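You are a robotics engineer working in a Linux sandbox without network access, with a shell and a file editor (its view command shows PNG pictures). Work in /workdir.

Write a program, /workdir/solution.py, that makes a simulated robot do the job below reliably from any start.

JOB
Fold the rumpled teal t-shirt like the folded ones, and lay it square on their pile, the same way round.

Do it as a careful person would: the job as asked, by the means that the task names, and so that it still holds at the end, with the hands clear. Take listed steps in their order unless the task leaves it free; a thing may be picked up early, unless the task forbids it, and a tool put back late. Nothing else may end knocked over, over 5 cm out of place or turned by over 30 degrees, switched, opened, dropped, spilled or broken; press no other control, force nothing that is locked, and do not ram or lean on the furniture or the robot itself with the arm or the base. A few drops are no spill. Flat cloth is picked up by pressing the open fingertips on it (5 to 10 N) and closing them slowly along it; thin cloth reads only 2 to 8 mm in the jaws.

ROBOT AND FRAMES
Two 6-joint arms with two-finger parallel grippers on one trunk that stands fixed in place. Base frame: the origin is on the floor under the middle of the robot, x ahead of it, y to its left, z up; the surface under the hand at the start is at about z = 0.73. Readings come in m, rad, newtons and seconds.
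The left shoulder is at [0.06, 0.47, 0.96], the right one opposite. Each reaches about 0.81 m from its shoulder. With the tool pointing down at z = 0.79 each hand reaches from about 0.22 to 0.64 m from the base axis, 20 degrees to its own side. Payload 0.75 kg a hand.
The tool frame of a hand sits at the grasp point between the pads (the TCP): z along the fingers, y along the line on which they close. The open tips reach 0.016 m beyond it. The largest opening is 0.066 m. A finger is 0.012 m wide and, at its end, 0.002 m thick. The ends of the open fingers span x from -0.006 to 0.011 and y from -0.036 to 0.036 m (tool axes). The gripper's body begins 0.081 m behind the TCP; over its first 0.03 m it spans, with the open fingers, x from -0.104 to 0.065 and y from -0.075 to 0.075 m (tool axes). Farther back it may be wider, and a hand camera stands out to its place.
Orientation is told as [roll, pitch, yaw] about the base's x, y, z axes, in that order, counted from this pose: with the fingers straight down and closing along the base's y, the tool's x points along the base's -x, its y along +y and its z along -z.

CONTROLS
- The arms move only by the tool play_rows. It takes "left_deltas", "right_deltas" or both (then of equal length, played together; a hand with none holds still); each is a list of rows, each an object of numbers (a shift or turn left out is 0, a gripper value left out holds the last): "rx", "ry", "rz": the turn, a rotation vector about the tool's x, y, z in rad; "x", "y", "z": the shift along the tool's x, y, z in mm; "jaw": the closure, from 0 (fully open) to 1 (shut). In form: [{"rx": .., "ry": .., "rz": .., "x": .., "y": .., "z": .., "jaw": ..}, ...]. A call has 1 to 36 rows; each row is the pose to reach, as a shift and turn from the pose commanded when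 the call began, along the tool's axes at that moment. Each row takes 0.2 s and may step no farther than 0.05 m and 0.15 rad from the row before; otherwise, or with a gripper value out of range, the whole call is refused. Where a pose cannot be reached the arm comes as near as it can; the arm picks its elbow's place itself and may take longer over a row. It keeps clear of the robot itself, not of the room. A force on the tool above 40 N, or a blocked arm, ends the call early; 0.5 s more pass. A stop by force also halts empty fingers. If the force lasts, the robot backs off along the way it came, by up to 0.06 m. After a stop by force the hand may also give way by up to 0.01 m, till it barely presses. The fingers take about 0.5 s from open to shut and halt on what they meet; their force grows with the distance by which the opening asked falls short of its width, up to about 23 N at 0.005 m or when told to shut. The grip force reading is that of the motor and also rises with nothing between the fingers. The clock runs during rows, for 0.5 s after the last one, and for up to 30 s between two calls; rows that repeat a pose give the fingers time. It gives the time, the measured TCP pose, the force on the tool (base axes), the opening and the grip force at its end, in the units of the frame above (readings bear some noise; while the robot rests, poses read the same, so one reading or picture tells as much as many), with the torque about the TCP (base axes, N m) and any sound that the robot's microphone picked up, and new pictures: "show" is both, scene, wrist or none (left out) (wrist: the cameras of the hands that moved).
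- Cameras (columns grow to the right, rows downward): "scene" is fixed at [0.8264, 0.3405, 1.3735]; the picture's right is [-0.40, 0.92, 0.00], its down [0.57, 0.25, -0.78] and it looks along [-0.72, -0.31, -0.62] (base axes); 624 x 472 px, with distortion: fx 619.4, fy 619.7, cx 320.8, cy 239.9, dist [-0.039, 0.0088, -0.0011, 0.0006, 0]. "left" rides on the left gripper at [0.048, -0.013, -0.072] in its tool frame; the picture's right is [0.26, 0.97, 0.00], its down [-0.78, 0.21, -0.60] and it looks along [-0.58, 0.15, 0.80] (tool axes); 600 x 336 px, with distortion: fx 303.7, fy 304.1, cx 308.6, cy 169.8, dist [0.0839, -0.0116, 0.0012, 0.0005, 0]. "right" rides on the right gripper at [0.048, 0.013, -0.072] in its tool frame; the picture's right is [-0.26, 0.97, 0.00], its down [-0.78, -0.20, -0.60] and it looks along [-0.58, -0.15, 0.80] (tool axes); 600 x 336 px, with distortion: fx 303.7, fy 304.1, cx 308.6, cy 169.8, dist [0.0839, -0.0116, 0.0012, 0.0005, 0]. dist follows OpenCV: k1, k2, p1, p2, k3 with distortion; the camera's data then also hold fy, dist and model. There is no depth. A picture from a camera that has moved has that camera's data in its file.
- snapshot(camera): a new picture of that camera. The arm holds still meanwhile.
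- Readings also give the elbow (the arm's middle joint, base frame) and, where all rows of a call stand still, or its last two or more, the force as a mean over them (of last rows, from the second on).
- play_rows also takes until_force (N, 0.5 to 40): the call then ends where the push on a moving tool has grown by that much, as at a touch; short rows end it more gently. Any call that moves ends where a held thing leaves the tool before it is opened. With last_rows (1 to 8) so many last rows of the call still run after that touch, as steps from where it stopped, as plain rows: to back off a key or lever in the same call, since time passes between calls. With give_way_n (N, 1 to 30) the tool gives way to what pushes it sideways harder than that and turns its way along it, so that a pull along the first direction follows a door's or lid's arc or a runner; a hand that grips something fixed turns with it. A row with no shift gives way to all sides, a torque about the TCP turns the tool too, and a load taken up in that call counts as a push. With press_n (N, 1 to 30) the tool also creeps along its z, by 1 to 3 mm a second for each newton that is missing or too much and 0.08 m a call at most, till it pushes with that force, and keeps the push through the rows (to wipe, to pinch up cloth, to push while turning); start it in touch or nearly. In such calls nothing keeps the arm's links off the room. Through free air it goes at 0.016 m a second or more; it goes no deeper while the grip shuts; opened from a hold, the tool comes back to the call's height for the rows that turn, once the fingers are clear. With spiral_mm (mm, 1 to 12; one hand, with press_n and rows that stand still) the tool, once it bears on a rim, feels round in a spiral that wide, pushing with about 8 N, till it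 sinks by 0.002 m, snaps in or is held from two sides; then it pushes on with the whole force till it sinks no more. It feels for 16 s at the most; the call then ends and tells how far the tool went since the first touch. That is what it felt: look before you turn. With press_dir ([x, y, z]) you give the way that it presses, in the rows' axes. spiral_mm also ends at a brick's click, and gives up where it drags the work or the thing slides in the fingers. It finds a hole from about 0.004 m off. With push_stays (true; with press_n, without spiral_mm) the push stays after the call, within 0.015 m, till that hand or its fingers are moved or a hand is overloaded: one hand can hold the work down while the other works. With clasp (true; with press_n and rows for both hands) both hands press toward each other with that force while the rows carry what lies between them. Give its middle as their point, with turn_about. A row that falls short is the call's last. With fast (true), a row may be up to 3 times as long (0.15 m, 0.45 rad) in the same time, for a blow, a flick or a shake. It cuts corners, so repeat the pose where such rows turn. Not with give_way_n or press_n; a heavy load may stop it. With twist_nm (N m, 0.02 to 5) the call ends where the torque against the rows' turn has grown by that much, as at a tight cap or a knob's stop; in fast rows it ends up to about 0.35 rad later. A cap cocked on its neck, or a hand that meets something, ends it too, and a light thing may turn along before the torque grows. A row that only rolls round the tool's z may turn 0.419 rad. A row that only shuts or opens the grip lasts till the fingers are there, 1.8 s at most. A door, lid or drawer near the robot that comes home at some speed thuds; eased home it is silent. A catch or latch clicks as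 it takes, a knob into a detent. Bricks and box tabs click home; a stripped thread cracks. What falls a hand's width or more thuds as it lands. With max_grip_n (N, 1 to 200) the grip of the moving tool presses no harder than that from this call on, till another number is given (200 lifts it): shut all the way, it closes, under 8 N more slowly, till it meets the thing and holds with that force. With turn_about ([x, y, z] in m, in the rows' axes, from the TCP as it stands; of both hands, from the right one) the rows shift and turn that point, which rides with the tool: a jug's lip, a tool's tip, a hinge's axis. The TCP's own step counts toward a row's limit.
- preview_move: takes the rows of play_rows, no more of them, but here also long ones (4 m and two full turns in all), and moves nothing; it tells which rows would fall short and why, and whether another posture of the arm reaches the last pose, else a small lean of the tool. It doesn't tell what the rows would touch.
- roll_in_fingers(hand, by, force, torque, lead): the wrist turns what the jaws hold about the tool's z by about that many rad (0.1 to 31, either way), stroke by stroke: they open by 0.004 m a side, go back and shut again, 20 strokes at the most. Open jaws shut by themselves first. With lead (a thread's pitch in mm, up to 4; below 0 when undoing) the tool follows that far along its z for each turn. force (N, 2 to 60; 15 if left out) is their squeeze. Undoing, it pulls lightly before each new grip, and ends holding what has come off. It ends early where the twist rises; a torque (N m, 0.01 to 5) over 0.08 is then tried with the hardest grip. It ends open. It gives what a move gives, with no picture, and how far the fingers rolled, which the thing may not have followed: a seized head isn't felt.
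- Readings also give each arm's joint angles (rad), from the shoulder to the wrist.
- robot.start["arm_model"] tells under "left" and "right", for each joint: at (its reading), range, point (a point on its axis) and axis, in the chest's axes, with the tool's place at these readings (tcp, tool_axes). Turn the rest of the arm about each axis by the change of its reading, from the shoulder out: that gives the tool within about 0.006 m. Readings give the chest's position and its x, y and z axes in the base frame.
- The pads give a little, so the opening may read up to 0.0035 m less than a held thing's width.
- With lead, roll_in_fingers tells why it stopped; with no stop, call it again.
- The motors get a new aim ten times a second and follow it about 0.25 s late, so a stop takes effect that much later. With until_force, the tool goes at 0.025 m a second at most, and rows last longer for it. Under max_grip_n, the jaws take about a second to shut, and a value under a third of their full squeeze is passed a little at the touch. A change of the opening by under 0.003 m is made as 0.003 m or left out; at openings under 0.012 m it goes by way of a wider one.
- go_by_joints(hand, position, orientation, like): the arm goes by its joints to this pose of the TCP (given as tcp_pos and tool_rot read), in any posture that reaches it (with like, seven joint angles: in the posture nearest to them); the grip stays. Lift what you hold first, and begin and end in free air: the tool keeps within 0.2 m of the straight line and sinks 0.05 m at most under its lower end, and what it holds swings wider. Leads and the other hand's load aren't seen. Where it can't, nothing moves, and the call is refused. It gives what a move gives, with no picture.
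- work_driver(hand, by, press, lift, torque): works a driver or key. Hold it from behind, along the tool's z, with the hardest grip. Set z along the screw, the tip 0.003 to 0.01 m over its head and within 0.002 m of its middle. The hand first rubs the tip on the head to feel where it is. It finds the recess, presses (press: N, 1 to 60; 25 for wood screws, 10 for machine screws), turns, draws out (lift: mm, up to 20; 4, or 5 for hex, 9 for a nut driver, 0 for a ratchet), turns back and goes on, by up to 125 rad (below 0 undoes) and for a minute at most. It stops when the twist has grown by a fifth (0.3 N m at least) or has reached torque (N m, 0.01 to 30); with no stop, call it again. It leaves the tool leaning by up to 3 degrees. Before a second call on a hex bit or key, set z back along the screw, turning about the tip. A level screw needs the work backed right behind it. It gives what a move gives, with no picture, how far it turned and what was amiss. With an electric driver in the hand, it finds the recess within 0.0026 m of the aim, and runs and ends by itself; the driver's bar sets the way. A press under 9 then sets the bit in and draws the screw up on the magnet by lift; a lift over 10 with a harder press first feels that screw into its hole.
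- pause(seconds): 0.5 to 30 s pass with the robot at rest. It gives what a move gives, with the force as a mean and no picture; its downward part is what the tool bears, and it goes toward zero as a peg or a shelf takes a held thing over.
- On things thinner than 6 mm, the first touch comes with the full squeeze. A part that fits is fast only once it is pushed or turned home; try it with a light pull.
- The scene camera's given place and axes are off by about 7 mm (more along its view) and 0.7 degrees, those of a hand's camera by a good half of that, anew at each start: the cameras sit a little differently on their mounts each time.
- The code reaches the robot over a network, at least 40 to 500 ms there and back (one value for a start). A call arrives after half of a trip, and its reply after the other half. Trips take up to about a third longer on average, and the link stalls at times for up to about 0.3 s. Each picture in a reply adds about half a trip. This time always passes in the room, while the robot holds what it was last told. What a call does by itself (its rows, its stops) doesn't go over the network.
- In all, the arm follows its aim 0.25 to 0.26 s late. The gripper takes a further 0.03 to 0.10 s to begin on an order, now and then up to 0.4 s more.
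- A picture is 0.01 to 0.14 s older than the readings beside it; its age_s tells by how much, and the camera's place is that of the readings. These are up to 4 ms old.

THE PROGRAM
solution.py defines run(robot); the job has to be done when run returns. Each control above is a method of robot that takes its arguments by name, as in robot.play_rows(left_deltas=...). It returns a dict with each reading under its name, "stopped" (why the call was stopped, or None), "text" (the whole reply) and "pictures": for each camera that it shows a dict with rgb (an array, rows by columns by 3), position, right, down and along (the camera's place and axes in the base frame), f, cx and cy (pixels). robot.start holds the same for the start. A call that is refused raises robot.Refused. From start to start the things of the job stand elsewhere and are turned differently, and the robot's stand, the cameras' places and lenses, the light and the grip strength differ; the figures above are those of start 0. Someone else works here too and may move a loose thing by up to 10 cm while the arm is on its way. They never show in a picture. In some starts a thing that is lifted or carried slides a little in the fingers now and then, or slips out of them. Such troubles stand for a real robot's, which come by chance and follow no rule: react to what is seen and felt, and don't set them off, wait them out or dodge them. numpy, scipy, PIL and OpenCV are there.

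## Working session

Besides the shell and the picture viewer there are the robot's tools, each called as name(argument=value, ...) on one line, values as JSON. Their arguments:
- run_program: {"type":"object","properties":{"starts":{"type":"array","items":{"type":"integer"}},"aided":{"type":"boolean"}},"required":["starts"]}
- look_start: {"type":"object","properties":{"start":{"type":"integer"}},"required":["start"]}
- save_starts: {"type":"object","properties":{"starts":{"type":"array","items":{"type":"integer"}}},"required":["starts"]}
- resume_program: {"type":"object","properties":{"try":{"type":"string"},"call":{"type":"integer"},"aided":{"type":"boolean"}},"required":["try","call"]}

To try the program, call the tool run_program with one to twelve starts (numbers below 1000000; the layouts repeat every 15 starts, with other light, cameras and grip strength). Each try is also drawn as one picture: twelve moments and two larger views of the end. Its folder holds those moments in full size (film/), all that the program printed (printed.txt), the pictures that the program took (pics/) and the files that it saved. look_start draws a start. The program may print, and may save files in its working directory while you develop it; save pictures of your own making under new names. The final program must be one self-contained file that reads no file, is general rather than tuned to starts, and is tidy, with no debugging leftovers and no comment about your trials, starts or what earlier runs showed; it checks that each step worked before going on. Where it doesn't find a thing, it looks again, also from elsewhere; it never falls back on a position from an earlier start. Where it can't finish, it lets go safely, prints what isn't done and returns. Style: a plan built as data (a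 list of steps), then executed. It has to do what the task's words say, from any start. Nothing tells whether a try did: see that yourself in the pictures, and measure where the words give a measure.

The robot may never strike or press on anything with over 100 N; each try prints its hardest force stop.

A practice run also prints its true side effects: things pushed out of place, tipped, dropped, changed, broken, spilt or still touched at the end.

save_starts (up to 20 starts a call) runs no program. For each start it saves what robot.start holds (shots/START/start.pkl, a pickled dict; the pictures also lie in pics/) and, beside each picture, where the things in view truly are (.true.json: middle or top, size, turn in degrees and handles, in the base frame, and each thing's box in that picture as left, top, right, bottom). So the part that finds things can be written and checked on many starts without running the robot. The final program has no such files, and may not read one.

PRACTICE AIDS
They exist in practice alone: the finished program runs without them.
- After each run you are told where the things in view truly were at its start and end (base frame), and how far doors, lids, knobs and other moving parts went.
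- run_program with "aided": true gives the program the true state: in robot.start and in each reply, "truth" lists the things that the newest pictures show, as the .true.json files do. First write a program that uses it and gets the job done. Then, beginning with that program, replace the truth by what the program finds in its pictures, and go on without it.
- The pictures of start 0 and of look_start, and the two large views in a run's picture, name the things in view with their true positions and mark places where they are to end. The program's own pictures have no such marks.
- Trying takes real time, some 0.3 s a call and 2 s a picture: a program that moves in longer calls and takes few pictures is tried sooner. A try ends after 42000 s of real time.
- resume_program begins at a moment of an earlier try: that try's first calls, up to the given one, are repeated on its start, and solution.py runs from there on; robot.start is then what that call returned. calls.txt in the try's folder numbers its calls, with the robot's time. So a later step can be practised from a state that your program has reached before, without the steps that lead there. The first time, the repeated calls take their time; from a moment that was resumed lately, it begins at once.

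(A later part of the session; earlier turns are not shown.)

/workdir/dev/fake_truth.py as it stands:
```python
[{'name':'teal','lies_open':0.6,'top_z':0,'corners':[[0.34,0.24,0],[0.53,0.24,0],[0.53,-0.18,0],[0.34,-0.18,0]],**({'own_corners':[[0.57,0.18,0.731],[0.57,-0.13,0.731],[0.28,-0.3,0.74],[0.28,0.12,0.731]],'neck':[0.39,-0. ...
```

```bash
cd /workdir; cat dev/base0.py | head -330
```

```text
import numpy as np, pickle, time, os, cv2, builtins
START=int(os.getcwd().split('start')[-1].split('_')[0]) if 'start' in os.getcwd() else 0
def say(*a): builtins.print(*a,flush=True)
if 'runs' in os.getcwd():
    def print(*a,**k):
        with open('trace.txt','a') as f: builtins.print(*a,file=f)
from scipy.spatial.transform import Rotation as Rot
np.set_printoptions(precision=3,suppress=True,linewidth=160)
A=lambda *v: np.array(v,float)
HANDS=('left','right')
SIGN={'left':1.0,'right':-1.0}
DOWN=np.diag([-1.,1,-1])
TABLE=0.73
def rpy(r): return Rot.from_euler('xyz',r).as_matrix()@DOWN
def rotv(v): return Rot.from_rotvec(v).as_matrix()
def Rz(a): return rotv([0,0,a])
def Ry(a): return rotv([0,a,0])
def shoulder(h): return A(0.06,0.47*SIGN[h],0.96)
UP=np.hypot(0.0596,0.3); UPA=np.arctan2(0.0596,0.3)
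LO=A(-3.054,-1.815,0.035,-3.054,-1.832,-3.054); HI=A(3.054,1.221,3.106,3.054,2.199,3.054)
def fk(h,q):
    R=Rz(q[0])@Ry(q[1]); p=shoulder(h)+R@A(0.0596,0,0.3)
    R=R@Ry(q[2]); p=p+R[:,2]*0.3
    R=R@Rz(q[3])@Ry(q[4])@Rz(q[5])
    return p+R[:,2]*0.2,R
def joints(h,o):
    q=np.delete(np.array(o[h+'_joint angles']),2)
    if h=='left': q[[0,3,5]]*=-1
    return q
def ik(h,p,R):
    w=p-0.2*R[:,2]-shoulder(h); d=np.linalg.norm(w)
    if d>=UP+0.3: return None
    q0=np.arctan2(w[1],w[0])
    bend=np.arccos(np.clip((d*d-UP*UP-0.09)/(2*UP*0.3),-1,1))
    lean=np.arctan2(np.hypot(w[0],w[1]),w[2])-np.arctan2(0.3*np.sin(bend),UP+0.3*np.cos(bend))
    q1=lean-UPA; q2=bend+UPA
    M=(Rz(q0)@Ry(q1+q2)).T@R
    q4=np.arccos(np.clip(M[2,2],-1,1)); q3=np.arctan2(M[1,2],M[0,2]); q5=np.arctan2(M[2,1],-M[2,0])
    return A(q0,q1,q2,q3,q4,q5)
def margin(h,p,R):
    q=ik(h,p,R)
    return -1 if q is None else min((q-LO).min(),(HI-q).min(),q[2]-UPA-0.1)
def radial(h,p):
    d=p[:2]-shoulder(h)[:2]; return np.arctan2(d[1],d[0])
def tool(yaw,tilt=0,toward=0):
    """yaw of the camera's view; the fingers lean by tilt toward the heading"""
    return rotv(tilt*A(np.sin(toward),-np.cos(toward),0))@Rz(yaw)@DOWN
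def lookdown(h,p,flip=False,extra=0.0):
    a=radial(h,p)
    if flip: return tool(a+SIGN[h]*2.9,0.62+extra,a)
    return tool(a,-0.62+extra,a)
class Bot:
    def __init__(s,robot):
        s.r=robot; s.o=robot.start; s.log=[dict(robot.start,tag='start')]; s.t0=time.time()
        s.cmd={}
        for h in HANDS: s.sync(h)
        s.jaw={h:0. for h in HANDS}
    def pose(s,h): return np.array(s.o[h+'_tcp_pos']),rpy(s.o[h+'_tool_rot'])
    def sync(s,h): s.cmd[h]=s.pose(h)
    def note(s,o,tag):
        s.o=o; s.log.append(dict(o,tag=tag,cmd=dict(s.cmd)))
        extra=[k+':'+str(v) for k,v in o.items() if not any(k.endswith(e) for e in ('_tcp_pos','_tool_rot','_force',' force','_moment','_width',' angles','_elbow','z of','position','axes','truth','pictures','text','time_s')) and v is not None]
        print(f"[{len(s.log)-1}] {tag} t={o.get('time_s')} real={time.time()-s.t0:.0f}",*[f"{h[0]}:{A(*o[h+'_tcp_pos'])} e={(A(*o[h+'_tcp_pos'])-s.cmd[h][0])*1000} F={o[h+'_ft_force']} w={o[h+'_gripper_width']}" for h in HANDS],*extra,flush=True)
    def play(s,paths,tag='',show=None,**kw):
        n=len(next(iter(paths.values())))
        for i in range(0,n,36):
            args={}
            for h,path in paths.items():
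                p0,R0=s.cmd[h]; rows=[]
                for p,R,j in path[i:i+36]:
                    row=dict(zip(('x','y','z','rx','ry','rz'),map(float,np.r_[R0.T@(p-p0)*1000,Rot.from_matrix(R0.T@R).as_rotvec()])))
                    if j is not None: row['jaw']=float(j); s.jaw[h]=j
                    rows.append(row)
                args[h+'_deltas']=rows; s.cmd[h]=(p,R)
            if show and i+36>=n: args['show']=show
            o=s.r.play_rows(**args,**kw)
            s.note(o,tag)
            for h in paths:
                if o['stopped'] or 'press_n' in kw or 'until_force' in kw or any(k.startswith(h+' hand out') for k in o): s.sync(h)
            if o['stopped']: break
        return o
    def go(s,*ways,step=0.045,turn=0.14,hold=0,**kw):
        """each way: {hand:(p,R[,jaw])}"""
        hands=[h for h in HANDS if any(h in w for w in ways)]
        cur={h:s.cmd[h]+(s.jaw[h],) for h in hands}; paths={h:[] for h in hands}
        for w in ways:
            tg={}
            for h in hands:
                t=tuple(w.get(h,(None,)))+(None,None)
                tg[h]=tuple(cur[h][k] if t[k] is None else t[k] for k in range(3))
                if margin(h,tg[h][0],tg[h][1])<0: print('  !! unreachable',h,tg[h][0],ik(h,*tg[h][:2]))
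            rv={h:Rot.from_matrix(cur[h][1].T@tg[h][1]).as_rotvec() for h in hands}
            n=w.get('n') or max(1,*[int(np.ceil(max(np.linalg.norm(tg[h][0]-cur[h][0])/w.get('step',step),np.linalg.norm(rv[h])/turn))) for h in hands])
            for i in range(1,n+1):
                for h in hands:
                    f=i/n
                    paths[h].append((cur[h][0]+f*(tg[h][0]-cur[h][0]),cur[h][1]@rotv(f*rv[h]),cur[h][2]+f*(tg[h][2]-cur[h][2])))
            cur=tg
        for h in hands: paths[h]+=[paths[h][-1]]*hold
        return s.play(paths,**kw)
    def goj(s,*ways,step=0.045,turn=0.14,hold=0,**kw):
        """joint-space interpolation"""
        hands=[h for h in HANDS if any(h in w for w in ways)]
        cur={h:ik(h,*s.cmd[h]) for h in hands}; paths={h:[] for h in hands}
        for w in ways:
            tg={h:ik(h,*w[h][:2]) if h in w else cur[h] for h in hands}
            for h in w:
                if margin(h,*w[h][:2])<0: print('  !! unreachable',h,w[h][0],tg[h])
            for n in range(1,100):
                seg={h:[fk(h,cur[h]+(tg[h]-cur[h])*i/n) for i in range(n+1)] for h in hands}
                if all(np.linalg.norm(a[0]-b[0])<step and Rot.from_matrix(a[1].T@b[1]).magnitude()<turn for h in hands for a,b in zip(seg[h],seg[h][1:])): break
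            for h in hands: paths[h]+=[(p,R,w[h][2] if h in w and len(w[h])>2 else None) for p,R in seg[h][1:]]
            cur=tg
        for h in hands: paths[h]+=[paths[h][-1]]*hold
        return s.play(paths,**kw)
    def snap(s,cam,tag='snap'):
        o=s.r.snapshot(camera=cam); s.log.append(dict(o,tag=tag,cmd=dict(s.cmd))); print(f'[{len(s.log)-1}] snap',cam,tag); return o
    def shirt(s):
        for o in s.log[::-1]:
            for t in o.get('truth',[]):
                if 'teal' in t['name']: return t
    def save(s): pickle.dump(s.log,open('log.pkl','wb'))
def run(robot):
    b=Bot(robot)
    try: main(b)
    finally: b.save()
```

```bash
cd /workdir; cat dev/e6.py; cat dev/f0.py; cat dev/fake.py; cat dev/mk.sh
```

```text
def things(b):
    out={}
    for o in b.log:
        for t in o.get('truth',[]):
            if 'teal' not in t['name'] and 'mill' not in t['name']: out[t['name'].split()[1]]=(t['centre'],t['yaw'],t['tilt'])
    return out
def dirv(a): return A(np.cos(a),np.sin(a),0)
def flatten(b,V):
    K=keys(b); e=unit((K[0]-K[1])*A(1,1,0)); n=A(e[1],-e[0],0)
    G={'left':(K[0]-0.015*e-0.007*n,ang(-e)),'right':(K[1]+0.015*e-0.007*n,ang(e))}
    Y=pinch(b,G,opening=0.035); W=0.29; a=-0.2; f=dirv(a); d=dirv(a+np.pi/2)*W/2; h0=A(0.265,0.06,0)
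    hold=lambda s,z,**k:{'left':(h0+s*f+d+z*Z,-1.2+a),'right':(h0+s*f-d+z*Z,1.2+a),**k}
    carry(b,[hold(0.3,0.95),hold(0.43,1.185)],tag='hang',show='scene')
    if V%2: carry(b,[hold(0.32,1.115),hold(0.04,0.79),hold(0,0.765)],tag='lay')
    else: carry(b,[hold(0.28,1.12),hold(0.04,0.8),hold(0,0.765)],tag='lay')
    release(b,HANDS,{h:-0.015*f for h in HANDS},opening=0.03)
def sides(b,V):
    K=keys(b); m=(K[0]+K[1])/2; f=unit((K[4]-m)*A(1,1,0)); e=A(-f[1],f[0],0)
    G={'left':(m+0.02*f-0.088*e,ang(f)),'right':(m+0.385*f-0.088*e,ang(f))}
    op=[0.035,0.035,0.045,0.045,0.03,0.03][V]
    pinch(b,G,opening=op,show='wrist'); W=0.365; yc=0.03
    def hold(x,z,a=-np.pi/2,y=yc,**k): return {'left':(A(x,y,z)-dirv(a)*W/2,a),'right':(A(x,y,z)+dirv(a)*W/2,a+np.pi*(a<-0.7)),**k}
    c=(G['left'][0]+G['right'][0])/2
    def hold(x,z,a=-np.pi/2,y=yc,**k): return {'left':(A(x,y,z)-dirv(a)*W/2,a),'right':(A(x,y,z)+dirv(a)*W/2,a),**k}
    carry(b,[hold(c[0],0.86,ang(f),c[1]+0.03),hold(0.42,1.0,ang(f)-0.3,0),hold(0.36,1.08,-1.0),hold(0.33,1.08)],tag='hang',show='both')
    if V<4:
        carry(b,[hold(0.42,1.0),hold(0.53,0.905)],tag='flap',show='scene')
        carry(b,[hold(0.46,0.83),hold(0.37,0.77),hold(0.345,0.755)] if V<2 else [hold(0.36,0.77),hold(0.345,0.755)],tag='lay',show='scene')
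    else:
        carry(b,[hold(0.42,1.0),hold(0.53,0.905),hold(0.50,0.84),hold(0.42,0.785),hold(0.345,0.755)],tag='lay',show='scene')
    release(b,HANDS,opening=0.025)
def place(b,V):
    K=keys(b); t=b.shirt(); C=np.array(t['corners']); c=C.mean(0); f=unit((K[4]-(K[0]+K[1])/2)*A(1,1,0))
    g=c+((K[4]-c)@f-0.215)*f; h='right'
    b.goj({'left':(A(0.35,0.3,1.1),tool(-0.6,0.5,-0.6))})
    pinch(b,{h:(g,ang(f)+np.pi/2)},opening=[0.066,0.045][V%2],show='wrist')
    T=things(b); pc=A(*T['orange'][0]); a=np.radians(T['orange'][1]+90); u=dirv(a)
    at=lambda s,z,**k:{h:(P3(pc+s*u,z),a+np.pi/2),**k}
    carry(b,[{h:(P3(g,0.9),ang(f)+np.pi/2)},{h:(P3(g,1.02),0.5)}],tag='lift',show='both')
    b.snap('left')
    carry(b,[at(0.16,1.03),at(0.15,0.99),at(-0.09,0.82),at(-0.105,0.805)],tag='place',show='both')
    release(b,[h],{h:-0.02*u},opening=0.03)
def main(b):
    V=START//15
    open_heap(b,0.03)
    b.snap('scene'); say(V,keys(b).round(3).tolist())
    flatten(b,V)
    view(b); say(keys(b).round(3).tolist())
    sides(b,V)
    view(b); say(keys(b).round(3).tolist())
    place(b,V)
    view(b,r=(0.42,-0.36,1.05))
    say(b.shirt()['corners'],b.shirt()['top_z'],time.time()-b.t0)
import sys,pickle,time,glob,os
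exec(''.join(open(f).read() for f in sorted(glob.glob('/workdir/src/p*.py'))))
np.set_printoptions(precision=3,suppress=True,linewidth=170)
MEAN=[np.mean([pickle.load(open(f,'rb'))[k] for f in glob.glob('/workdir/dev/err_*.pkl')],0)*(np.arange(17)<11) for k in (0,1)]
def runs(pre): return sorted(glob.glob('/workdir/runs/'+pre+'*'),key=lambda r:(r[:17],int(r.split('start')[1].split('_')[0])))
def load(run):
    log=pickle.load(open(run+'/log.pkl','rb')); arms=[Arm('left',1),Arm('right',-1)]
    f=f"/workdir/dev/err_{run.split('start')[1].split('_')[0]}.pkl"; E=pickle.load(open(f,'rb')) if os.path.exists(f) else MEAN
    for a,e in zip(arms,E): a.errors=e.copy()
    def views(*idx):
        out=[]
        for i in idx:
            o=log[i]
            for a in arms:
                if a.name in (o.get('pictures') or {}):
                    j=i
                    while a.name+'_tcp_pos' not in log[j]: j-=1
                    a.take_reading(log[j]); v=View(a,o['pictures'][a.name]); v.r,v.g,v.b=np.moveaxis(v.rgb,-1,0); out.append(v)
        return out
    return log,arms,views
class Tile:
    def __init__(s,views,c,half,z=0.735,n=500,label=''):
        for v in views: v.r,v.g,v.b=np.moveaxis(v.rgb,-1,0)
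        s.g=Grid(c-half*(1+1j),c+half*(1+1j),2*half/n); s.n=n
        s.im=np.ascontiguousarray(np.stack(mosaic(views,s.g,z,'b','g','r')[:3],-1)[:n,:n][::-1,::-1].astype(np.uint8)); s.text(label)
    def text(s,t,row=0): cv2.putText(s.im,t,(5,18+18*row),0,0.55,(255,255,255),2)
    def px(s,p): i=(p-s.g.low)/s.g.cell; return (int(round(s.n-1-i.imag)),int(round(s.n-1-i.real)))
    def dot(s,p,col=(0,0,255),r=3):
        for q in np.atleast_1d(p): cv2.circle(s.im,s.px(q),r,col,-1)
    def line(s,P,col=(0,0,255),closed=False): cv2.polylines(s.im,[np.array([s.px(p) for p in P])],closed,col,1)
def sheet(tiles,w=3,name='a'):
    t=[getattr(x,'im',x) for x in tiles]
    while len(t)%w: t.append(t[0]*0)
    cv2.imwrite(f'/workdir/viz/{name}.png',np.vstack([np.hstack(t[i:i+w]) for i in range(0,len(t),w)]))
def teal(o):
    t=[t for t in o.get('truth',[]) if 'teal' in t['name']]; return t[0] if t else None
def box(F): return F.middle+F.collar*(np.array([1,1,-1,-1])*F.length/2+1j*np.array([1,-1,-1,1])*F.width/2)
# dry run of solution.py against an ideal arm (no cloth); prints reach warnings
import sys,pickle,os,numpy as np
src=open('/workdir/solution.py').read()
for st in map(int,sys.argv[1:]):
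    g={}; exec(src,g); g['START']=st; print('== start',st)
    Rot=g['Rot']
    class F:
        Refused=Exception
        def __init__(s):
            s.start=pickle.load(open(f'/workdir/shots/{st%15}/start.pkl','rb'))
            import json; s.truth=json.load(open(f'/workdir/shots/{st%15}/pics/000_scene.true.json'))['things']; s.start['truth']=s.truth
            s.p={h:(np.array(s.start[h+'_tcp_pos']),g['rpy'](s.start[h+'_tool_rot'])) for h in ('left','right')}; s.t=0; s.n=0
        def reply(s):
            o=dict(s.start); o['time_s']=round(s.t,1)
            for h,(p,R) in s.p.items(): o[h+'_tcp_pos']=list(p); o[h+'_tool_rot']=list(Rot.from_matrix(R@g['DOWN']).as_euler('xyz'))
            if s.n>3 and os.path.exists('fake_truth.py'): o['truth']=eval(open('fake_truth.py').read())
            return {k:v for k,v in o.items() if k!='arm_model'}
        def snapshot(s,camera): return s.reply()
        def play_rows(s,**k):
            s.n+=1
            for h in s.p:
                rows=k.get(h+'_deltas')
                if not rows: continue
                p0,R0=s.p[h]; last=s.p[h]; ql=g['ik'](h,*last)
                for i,r in enumerate(rows):
                    p=p0+R0@np.array([r[a] for a in 'xyz'])/1000; R=R0@g['rotv']([r['r'+a] for a in 'xyz'])
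                    lim=3 if k.get('fast') else 1
                    if np.linalg.norm(p-last[0])>0.05*lim or Rot.from_matrix(last[1].T@R).magnitude()>0.15*lim: print('   REFUSED',h,i)
                    q=g['ik'](h,p,R)
                    if q is None or g['margin'](h,p,R)<0 or (ql is not None and abs(q-ql).max()>0.5): print('   BAD row',h,i,p,q)
                    last=(p,R); ql=q
                s.p[h]=last; n=len(rows)
            s.t+=0.2*n+0.7
            return s.reply()
    g['Bot'].save=lambda s:None
    def note(s,o,tag): s.o=o; s.log.append(o); print(' ',tag,o['time_s'],end=';')
    g['Bot'].note=note
    g['run'](F())
#!/bin/bash
cd /workdir/dev; cat "$@" > ../solution.py
```

```bash
cd /workdir; cat dev/base1.py; cat dev/e5.py | head -80; cat dev/sheet.py; ls runs/009_start1 runs/009_start1/film; cat runs/009_start1/printed.txt | head -30
```

```text
def ikv(h,p,R):
    w=p-0.2*R[...,2]-shoulder(h); d=np.linalg.norm(w,axis=-1)
    q0=np.arctan2(w[...,1],w[...,0])
    bend=np.arccos(np.clip((d*d-UP*UP-0.09)/(2*UP*0.3),-1,1))
    lean=np.arctan2(np.hypot(w[...,0],w[...,1]),w[...,2])-np.arctan2(0.3*np.sin(bend),UP+0.3*np.cos(bend))
    a=lean+bend; c0,s0,ca,sa=np.cos(q0),np.sin(q0),np.cos(a),np.sin(a)
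    B=np.stack([np.stack([c0*ca,s0*ca,-sa],-1),np.stack([-s0,c0,0*c0],-1),np.stack([c0*sa,s0*sa,ca],-1)],-2)
    M=B@R
    return np.stack([q0,lean-UPA,bend+UPA,np.arctan2(M[...,1,2],M[...,0,2]),np.arccos(np.clip(M[...,2,2],-1,1)),np.arctan2(M[...,2,1],-M[...,2,0])],-1),d
BODY=np.array([[x,y,z] for x,y,z in [(0.065,0.03,-0.081),(0.065,-0.03,-0.081),(0.03,0.075,-0.081),(0.03,-0.075,-0.081),(-0.03,0.075,-0.081),(-0.03,-0.075,-0.081),(-0.104,0.03,-0.081),(-0.104,-0.03,-0.081),(-0.11,0,-0.12),(0,0,-0.2)]])
def strain(h,p,R,floor=TABLE):
    q,d=ikv(h,p,R); over=lambda v:np.maximum(v,0)**2
    c=over((d-0.575)/0.02)+over((q[...,4]-2.0)/0.12)+over((0.45-q[...,4])/0.2)+over((abs(q[...,5])-2.8)/0.15)+over((q[...,2]-2.9)/0.12)+over((q[...,1]-1.1)/0.08)+over((abs(q[...,3])-2.0)/0.4)
    b=np.asarray(p)[...,None,:]+BODY@np.swapaxes(R,-1,-2)
    c=c+over((floor+0.035-b[...,2].min(-1))/0.015)+over((0.03-np.maximum(b[...,0]-0.17,b[...,2]-0.84).min(-1))/0.015)
    return c
G_=np.stack(np.meshgrid(np.linspace(-0.6,0.6,7),np.linspace(-1.2,1.6,29),np.linspace(-1.2,1.2,17),indexing='ij'),-1).reshape(-1,3)
GR=Rot.from_euler('ZYX',G_*[1,-1,1]).as_matrix()@DOWN
def orient(h,p,yaw,w=(3,0.3,1),prev=None,floor=TABLE):
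    R=Rz(yaw)@GR; c=strain(h,p,R,floor)*3+(G_**2)@np.array(w,float)
    if prev is not None: c=c+0.5*(3-np.einsum('nij,ij->n',R,prev))
    i=c.argmin()
    if strain(h,p,R[i],floor)>1: print('  !! strained',h,p,G_[i],strain(h,p,R[i],floor))
    return R[i]
def wrap(a): return (a+np.pi)%(2*np.pi)-np.pi
def natural(h,p,close):
    y=close+np.pi/2
    return y if abs(wrap(y-radial(h,p)))<np.pi/2 else y+np.pi
Z=A(0,0,1)
def P3(p,z): return A(p[0],p[1],z)
def ang(v): return np.arctan2(v[1],v[0])
def unit(v): return v/np.linalg.norm(v)
def view(b,l=(0.42,0.1,1.2),r=(0.42,-0.2,1.2),show='both'):
    pl=A(*l); pr=A(*r)
    return b.goj({'left':(pl,lookdown('left',pl,True),0),'right':(pr,lookdown('right',pr,True),0)},show=show,tag='view')
def tipz(R,opening):
    return max(-(R@A(x,y,0.016))[2] for x in (-0.006,0.011) for y in (-opening/2-0.002,opening/2+0.002))
def pinch(b,G,opening=0.04,depth=0.005,floor=TABLE,show=None,hover=0.1):
    """G: {hand:(xy,yaw)}"""
    R={h:orient(h,P3(g,floor+0.016),y,(4,0.3,60)) for h,(g,y) in G.items()}
    P={h:P3(G[h][0],floor+tipz(R[h],opening)) for h in G}; j0=1-opening/0.066
    b.goj({h:(P[h]+hover*Z,R[h],j0) for h in G},{h:(P[h]+0.035*Z,R[h],j0) for h in G},tag='hover',show=show)
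    fix={h:(P[h]-b.pose(h)[0])*A(1,1,0) for h in G}
    b.go({h:(P[h]+fix[h]+0.008*Z,R[h]) for h in G},{**{h:(P[h]+fix[h]-depth*Z,R[h]) for h in G},'n':2},{**{h:(None,None,1) for h in G},'n':1},tag='pinch',step=0.02,show=show)
    return {h:G[h][1] for h in G}
def carry(b,pts,**kw):
    """pts: list of {hand:(p,yaw)}"""
    prev={h:b.cmd[h][1] for h in HANDS}; ways=[]
    for w in pts:
        way={k:v for k,v in w.items() if k not in HANDS}
        for h in HANDS:
            if h in w:
                prev[h]=orient(h,w[h][0],w[h][1],prev=prev[h]); way[h]=(w[h][0],prev[h])+tuple(w[h][2:])
        ways.append(way)
    return b.go(*ways,**kw)
def release(b,hands,away={},opening=0.04,show=None):
    j=1-opening/0.066
    b.go({**{h:(None,None,j) for h in hands},'n':1},{**{h:(b.cmd[h][0]+away.get(h,0*Z)+0.03*Z,None) for h in hands},'n':2},{h:(b.cmd[h][0]+away.get(h,0*Z)+0.1*Z,None) for h in hands},tag='release',show=show)
def keys(b):
    t=b.shirt(); return np.array(t['own_corners']+[t['neck']])
def open_heap(b,yc,x0=0.62,x1=0.28,W=0.44):
    t=b.shirt(); c=A(*t['centre']); oc=np.array(t['own_corners'])
    u=oc[2]-oc[3]; u[2]=0; u/=np.linalg.norm(u); v=A(-u[1],u[0],0)
    G={'right':c+0.101*u+0.003*v,'left':c-0.092*u-0.029*v}
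    pinch(b,{h:(G[h],radial(h,G[h])) for h in HANDS},hover=0.13)
    hold=lambda x,z,w:{h:(A(x,yc+SIGN[h]*w/2,z),-SIGN[h]*0.6) for h in HANDS}
    carry(b,[hold(0.4,0.95,0.3),hold(x0,1.07,W),hold(x0-0.04,0.96,W),hold(x1,0.77,W)],tag='lay')
    release(b,HANDS,{h:A(0,SIGN[h]*0.02,0) for h in HANDS})
def things(b):
    out={}
    for o in b.log:
        for t in o.get('truth',[]):
            if 'teal' not in t['name'] and 'mill' not in t['name']: out[t['name'].split()[1]]=(t['centre'],t['yaw'],t['tilt'])
    return out
def main(b):
    V=START//15; h='right'
    pr=A(0.45,-0.35,1.1)
    b.goj({'right':(pr,lookdown('right',pr,True))},show='wrist')
    T=things(b); c=A(*T['board'][0]); a=np.radians(T['board'][1]); e=-A(np.cos(a),np.sin(a),0); n=A(e[1],-e[0],0)
    def stroke(p,d,z,jaw=1,w=(1,0.5,2),**k):
        R=orient(h,P3(p,z+0.016),radial(h,p),w,floor=0.76); p=P3(p,z+tipz(R,0.066*(1-jaw)))
        b.goj({h:(P3(p,0.9),R,jaw)},{h:(p+0.02*Z,R,jaw)},tag='hover',show='wrist')
        b.go({h:(p,R)},tag='down',step=0.01,show='wrist')
        b.go({h:(p+d,R)},tag='drag',step=0.02,show='wrist',**k)
        b.go({h:(b.cmd[h][0]+0.1*Z,R)},tag='up')
    if V==0: stroke(c+0.125*e,-0.035*e,0.729)
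    if V==1: stroke(c,0.1*e,0.776,0)
    if V==2: stroke(c+0.118*n+0.08*e,0.1*e,0.734)
    if V==3: stroke(c-0.125*e,0.17*e,0.729)
    if V==4:
        pinch(b,{h:(c+0.06*n,0)},floor=0.78,show='wrist'); b.go({h:(b.cmd[h][0]+0.03*Z,None)},show='wrist'); release(b,[h])
    if V==5: stroke(c-0.07*n+0.04*e,0.1*e,0.776,0)
    b.goj({'right':(pr,lookdown('right',pr,True),0)},show='wrist')
    say(V,things(b))
import sys,pickle,cv2,numpy as np,glob
run=glob.glob('/workdir/runs/'+sys.argv[1]+'*')[0]
log=pickle.load(open(run+'/log.pkl','rb'))
sel=sys.argv[2] if len(sys.argv)>2 else 'slr'
lo=int(sys.argv[3]) if len(sys.argv)>3 else 1
hi=int(sys.argv[4]) if len(sys.argv)>4 else 10**6
ims=[]
for i,o in enumerate(log):
    if not lo<=i<=hi: continue
    for c,p in o.get('pictures',{}).items():
        if c[0] in sel:
            im=p['rgb'][:,:,::-1]; k=min(500/im.shape[1],300/im.shape[0]); im=cv2.resize(im,None,fx=k,fy=k,interpolation=cv2.INTER_AREA)
            im=np.pad(im,((0,300-im.shape[0]),(0,500-im.shape[1]),(0,0)))
            cv2.putText(im,f"{i} {c} {o.get('tag')}",(5,20),0,0.6,(0,0,255),2); ims.append(im)
W=3
while len(ims)%W: ims.append(ims[0]*0)
cv2.imwrite('/workdir/viz/sheet.png',np.vstack([np.hstack(ims[i:i+W]) for i in range(0,len(ims),W)]))
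print(len(ims))
runs/009_start1:
calls.txt
film
film.png
log.pkl
pics
printed.txt
solution.py
trace.txt

runs/009_start1/film:
00_0s.png
01_11s.png
02_13s.png
03_22s.png
04_35s.png
05_48s.png
06_52s.png
07_56s.png
08_75s.png
09_86s.png
10_93s.png
11_100s.png
0 [[0.535, 0.215, 0.732], [0.491, -0.1, 0.732], [0.259, -0.144, 0.737], [0.317, 0.26, 0.731], [0.383, 0.058, 0.736]]
[[0.28, 0.214, 0.753], [0.213, -0.085, 0.739], [0.505, -0.161, 0.731], [0.549, 0.138, 0.731], [0.65, -0.015, 0.732]]
[[0.419, 0.24, 0.732], [0.399, 0.233, 0.736], [0.449, -0.109, 0.735], [0.351, -0.05, 0.731], [0.438, -0.174, 0.749]]
[[0.291, -0.414, 0.797], [0.483, -0.462, 0.808], [0.53, -0.341, 0.809], [0.328, -0.289, 0.798]] 0.827 1893.1289882659912
```

```bash
cd /workdir; cat runs/009_start1/trace.txt | cut -c1-260; cat dev/e7.py; cat dev/c1.py
```

```text
[1] hover t=2.8 real=10 l:[0.378 0.214 0.788] e=[ 5.394 -1.55   7.   ] F=[2.5, -1.6, 5.3] w=0.04 r:[0.476 0.052 0.795] e=[ 1.604  3.762 10.985] F=[2.2, 3.3, 3.6] w=0.04
[2] pinch t=5.1 real=92 l:[0.373 0.215 0.748] e=[ 5.488 -2.399  7.4  ] F=[0.4, 0.8, 8.6] w=0.0038 r:[0.474 0.048 0.754] e=[1.508 3.224 9.385] F=[-8.5, -10.4, 4.5] w=0.0023
[3] lay t=10.6 real=338 l:[0.285 0.247 0.775] e=[ 5.3 -3.4  5.3] F=[3.5, -6.1, 3.7] w=0.0037 r:[ 0.284 -0.183  0.781] e=[ 4.5  7.4 10.6] F=[2.1, 4.3, 4.3] w=0.0023
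[4] release t=13.0 real=411 l:[0.28  0.273 0.862] e=[ 0.4  3.2 -8.2] F=[-1.5, -0.6, -8.6] w=0.0397 r:[ 0.276 -0.213  0.863] e=[-3.9 -2.9 -6.8] F=[-0.7, 0.8, -7.2] w=0.0403
[5] snap scene snap
[6] hover t=15.9 real=421 l:[0.528 0.198 0.788] e=[ 2.308 -3.413  7.4  ] F=[3.4, -2.0, 3.8] w=0.0347 r:[ 0.487 -0.081  0.793] e=[ 1.358  3.076 11.9  ] F=[1.4, 1.3, 4.0] w=0.0353
[7] pinch t=18.2 real=467 l:[0.526 0.202 0.748] e=[ 2.516 -2.725  7.4  ] F=[-6.8, 2.9, 6.3] w=0.0028 r:[ 0.485 -0.083  0.75 ] e=[0.615 4.152 9.2  ] F=[-0.6, -0.7, 4.5] w=0.0017
  !! strained left [0.715 0.117 1.185] [0.2  1.6  0.45] 1.1516417094486857
[8] hang t=22.0 real=580 l:[0.715 0.117 1.183] e=[-0.136  0.618 -2.   ] F=[-18.2, 5.7, 0.4] w=0.0023 r:[ 0.66  -0.167  1.167] e=[  2.178   0.537 -17.9  ] F=[-4.7, -1.1, -4.3] w=0.0016
[9] lay t=26.8 real=691 l:[0.297 0.204 0.77 ] e=[2.893 1.89  4.6  ] F=[-8.6, 5.6, 3.7] w=0.0023 r:[ 0.237 -0.081  0.772] e=[1.007 1.31  7.   ] F=[-6.2, -9.1, 2.8] w=0.0016
[10] release t=28.7 real=722 l:[0.277 0.209 0.854] e=[ -1.706   4.41  -11.3  ] F=[-1.9, -0.1, -7.9] w=0.0303 r:[ 0.218 -0.083  0.853] e=[ -2.992  -3.37  -12.5  ] F=[0.4, 0.0, -5.9] w=0.0296
[11] view t=35.4 real=746 l:[0.419 0.101 1.201] e=[-1.4  0.9  1.1] F=[-11.2, 12.3, -13.7] w=0.066 r:[ 0.422 -0.199  1.19 ] e=[  1.6   1.5 -10.3] F=[0.9, 1.6, -6.7] w=0.0656
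[12] hover t=40.5 real=764 l:[ 0.256 -0.028  0.787] e=[ 6.388 -1.794  4.841] F=[3.6, -4.8, 4.3] w=0.035 r:[ 0.607 -0.095  0.794] e=[-0.327  1.764  9.276] F=[-0.3, 0.7, 3.5] w=0.0346
[13] pinch t=47.5 real=941 l:[ 0.249 -0.027  0.748] e=[ 6.077 -2.887  5.541] F=[-3.9, 10.1, 7.5] w=0.0048 r:[ 0.607 -0.094  0.751] e=[-0.554  3.729  7.076] F=[-3.4, -0.2, 4.8] w=0.0029
[14] hang t=51.7 real=1062 l:[0.325 0.213 1.081] e=[-5.1  0.7  1.2] F=[-9.9, 9.0, -6.7] w=0.0042 r:[ 0.334 -0.149  1.073] e=[ 3.6  3.3 -7.4] F=[8.5, 13.4, 4.3] w=0.0024
[15] flap t=54.1 real=1113 l:[0.528 0.209 0.908] e=[-1.7 -3.8  3.4] F=[-20.4, 11.2, -3.5] w=0.0042 r:[ 0.527 -0.152  0.91 ] e=[-2.8  0.3  4.7] F=[-15.1, -11.5, -1.0] w=0.0024
[16] lay t=56.2 real=1170 l:[0.347 0.213 0.75 ] e=[ 2.3  0.4 -4.9] F=[11.9, -8.0, -3.0] w=0.0046 r:[ 0.347 -0.152  0.751] e=[ 2.2  0.5 -4. ] F=[9.0, 8.6, -2.9] w=0.0024
[17] release t=59.0 real=1244 l:[0.342 0.216 0.842] e=[ -2.6   4.  -13.5] F=[-1.0, 1.3, -7.3] w=0.0246 r:[ 0.343 -0.155  0.844] e=[ -2.1  -2.3 -10.6] F=[-0.1, -0.9, -6.7] w=0.0254
[18] view t=65.3 real=1265 l:[0.425 0.096 1.181] e=[  4.9  -3.9 -19.4] F=[-0.2, 0.9, -6.9] w=0.0656 r:[ 0.423 -0.199  1.19 ] e=[  3.5   1.1 -10. ] F=[0.8, 1.1, -5.8] w=0.0654
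[19]  t=70.3 real=1280 l:[0.351 0.297 1.098] e=[ 1.2 -3.  -2.4] F=[9.4, -6.7, 7.6] w=0.0656 r:[ 0.423 -0.2    1.192] e=[ 3.4  0.3 -7.7] F=[4.0, 2.9, -0.5] w=0.0654
[20] hover t=75.0 real=1294 l:[0.351 0.298 1.097] e=[ 1.1 -1.6 -3.2] F=[7.2, -5.6, 4.0] w=0.0656 r:[0.412 0.041 0.797] e=[ 1.974  1.712 12.979] F=[1.1, 1.0, 3.6] w=0.0654
[21] pinch t=78.3 real=1368 l:[0.351 0.299 1.097] e=[ 0.8 -1.3 -3.3] F=[6.6, -4.3, 2.6] w=0.0656 r:[0.411 0.041 0.757] e=[ 2.448  3.424 12.679] F=[-1.5, -2.8, 6.5] w=0.0077
[22] lift t=80.7 real=1447 l:[0.351 0.299 1.097] e=[ 0.7 -1.2 -3.4] F=[5.8, -4.1, 1.8] w=0.0656 r:[0.409 0.04  0.998] e=[ -1.426   0.712 -22.5  ] F=[2.0, 4.4, -6.2] w=0.0075
[23] snap left snap
[24] place t=85.8 real=1635 l:[0.351 0.299 1.097] e=[ 0.7 -1.  -3.2] F=[5.2, -3.2, 1.6] w=0.0656 r:[ 0.32  -0.358  0.807] e=[4.284 1.067 2.2  ] F=[11.4, 1.1, 0.4] w=0.0074
[25] release t=93.2 real=1872 l:[0.35  0.299 1.097] e=[ 0.5 -0.8 -2.8] F=[3.4, -2.6, 0.1] w=0.0656 r:[ 0.293 -0.358  0.9  ] e=[-3.219  0.418 -5.4  ] F=[0.6, -0.4, -5.9] w=0.0303
[26] view t=100.1 real=1893 l:[0.419 0.102 1.202] e=[-1.1  2.1  1.7] F=[-11.9, 13.2, -15.3] w=0.0656 r:[ 0.418 -0.361  1.04 ] e=[-2.  -1.2 -9.5] F=[1.9, 1.2, -5.2] w=0.066
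def main(b):
    rng=np.random.default_rng(1)
    view(b,l=(0.42,0.15,1.2),r=(0.42,-0.2,1.2))
    def draw(h):
        while True:
            p=A(rng.uniform(0.28,0.65),SIGN[h]*rng.uniform(0.16,0.45 if h=='right' else 0.3),rng.choice([0.93,0.93,1.0,1.1,1.2]))
            yaw=rng.uniform(-3,3); 
            R=tool(yaw,rng.uniform(0,0.7),rng.uniform(-3.2,3.2))
            al=R@A(-0.58,0.15*SIGN[h],0.8)
            g=p+al*(0.73-p[2])/al[2]
            if al[2]<-0.7 and strain(h,p,R)<0.3 and margin(h,p,R)>0.1 and 0.25<g[0]<0.7 and -0.45<g[1]<0.2 and (p-0.2*R[:,2])[1]*SIGN[h]>0.14: return p,R
    P={h:sorted([draw(h) for i in range(30)],key=lambda t:ik(h,*t)[5]) for h in HANDS}
    for i in range(30):
        b.goj({h:P[h][i]+(0,) for h in HANDS},show='wrist',tag='cal',hold=1)
        if i%6==3:
            for k in (1,-1):
                Q={h:fk(h,ik(h,*P[h][i])+k*0.06*A(1,-1,1,1,1,1)) for h in HANDS}
                b.goj(Q,{h:P[h][i] for h in HANDS},show='wrist',tag='rep',hold=1)
    view(b,l=(0.42,0.15,1.2),r=(0.42,-0.2,1.2))
import sys,pickle,time
exec(open('/workdir/src/p1_arm.py').read()+open('/workdir/src/p2_view.py').read())
np.set_printoptions(precision=1,suppress=True,linewidth=170)
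def load(run,idx=None):
    log=pickle.load(open(f'/workdir/runs/{run}/log.pkl','rb')); arms=[Arm('left',1),Arm('right',-1)]; views=[]
    for i,o in enumerate(log):
        if idx is not None and i not in idx: continue
        for a in arms:
            if a.name in o.get('pictures',{}) and a.name+'_tcp_pos' in o:
                a.take_reading(o); v=View(a,o['pictures'][a.name]); v.i=i; v.tcp=a.read; v.angles=a.angles; views.append(v)
    return arms,views
U=np.array([57.3]*6+[1000]*3+[57.3]*2+[1000]*3+[57.3]*3)
if __name__=='__main__':
  for run in sys.argv[1:]:
    res=[]
    for idx in (range(0,45,1),range(0,45,4),range(1,45,4),range(2,45,5)):
        arms,views=load(run,idx); t=time.time(); ok=calibrate(arms,views)
        print(run,len(ok),len(views),f'{time.time()-t:.0f}s'); [print('  ',a.errors*U) for a in arms]
        res.append([a.errors for a in arms])
    pickle.dump(res[0],open(f'/workdir/dev/err_{run.split("start")[1]}.pkl','wb'))
    for r in res[1:]:
        D=[]
        for a,e,e0 in zip(arms,r,res[0]):
            for p,yaw in ((0.3+0.15j*a.side,0),(0.55+0.1j*a.side,-1.2*a.side),(0.4,1.2*a.side)):
                q=a.solve(at(p,0.75),tool_axes(yaw))[0]; D.append(a.error_slope(q,at(p,0.75))[:3,:11]@(e-e0)[:11]*1000)
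        D=np.array(D); D[:,:2]-=D[:,:2].mean(0); print('tcp diff',D.T.ravel())
```

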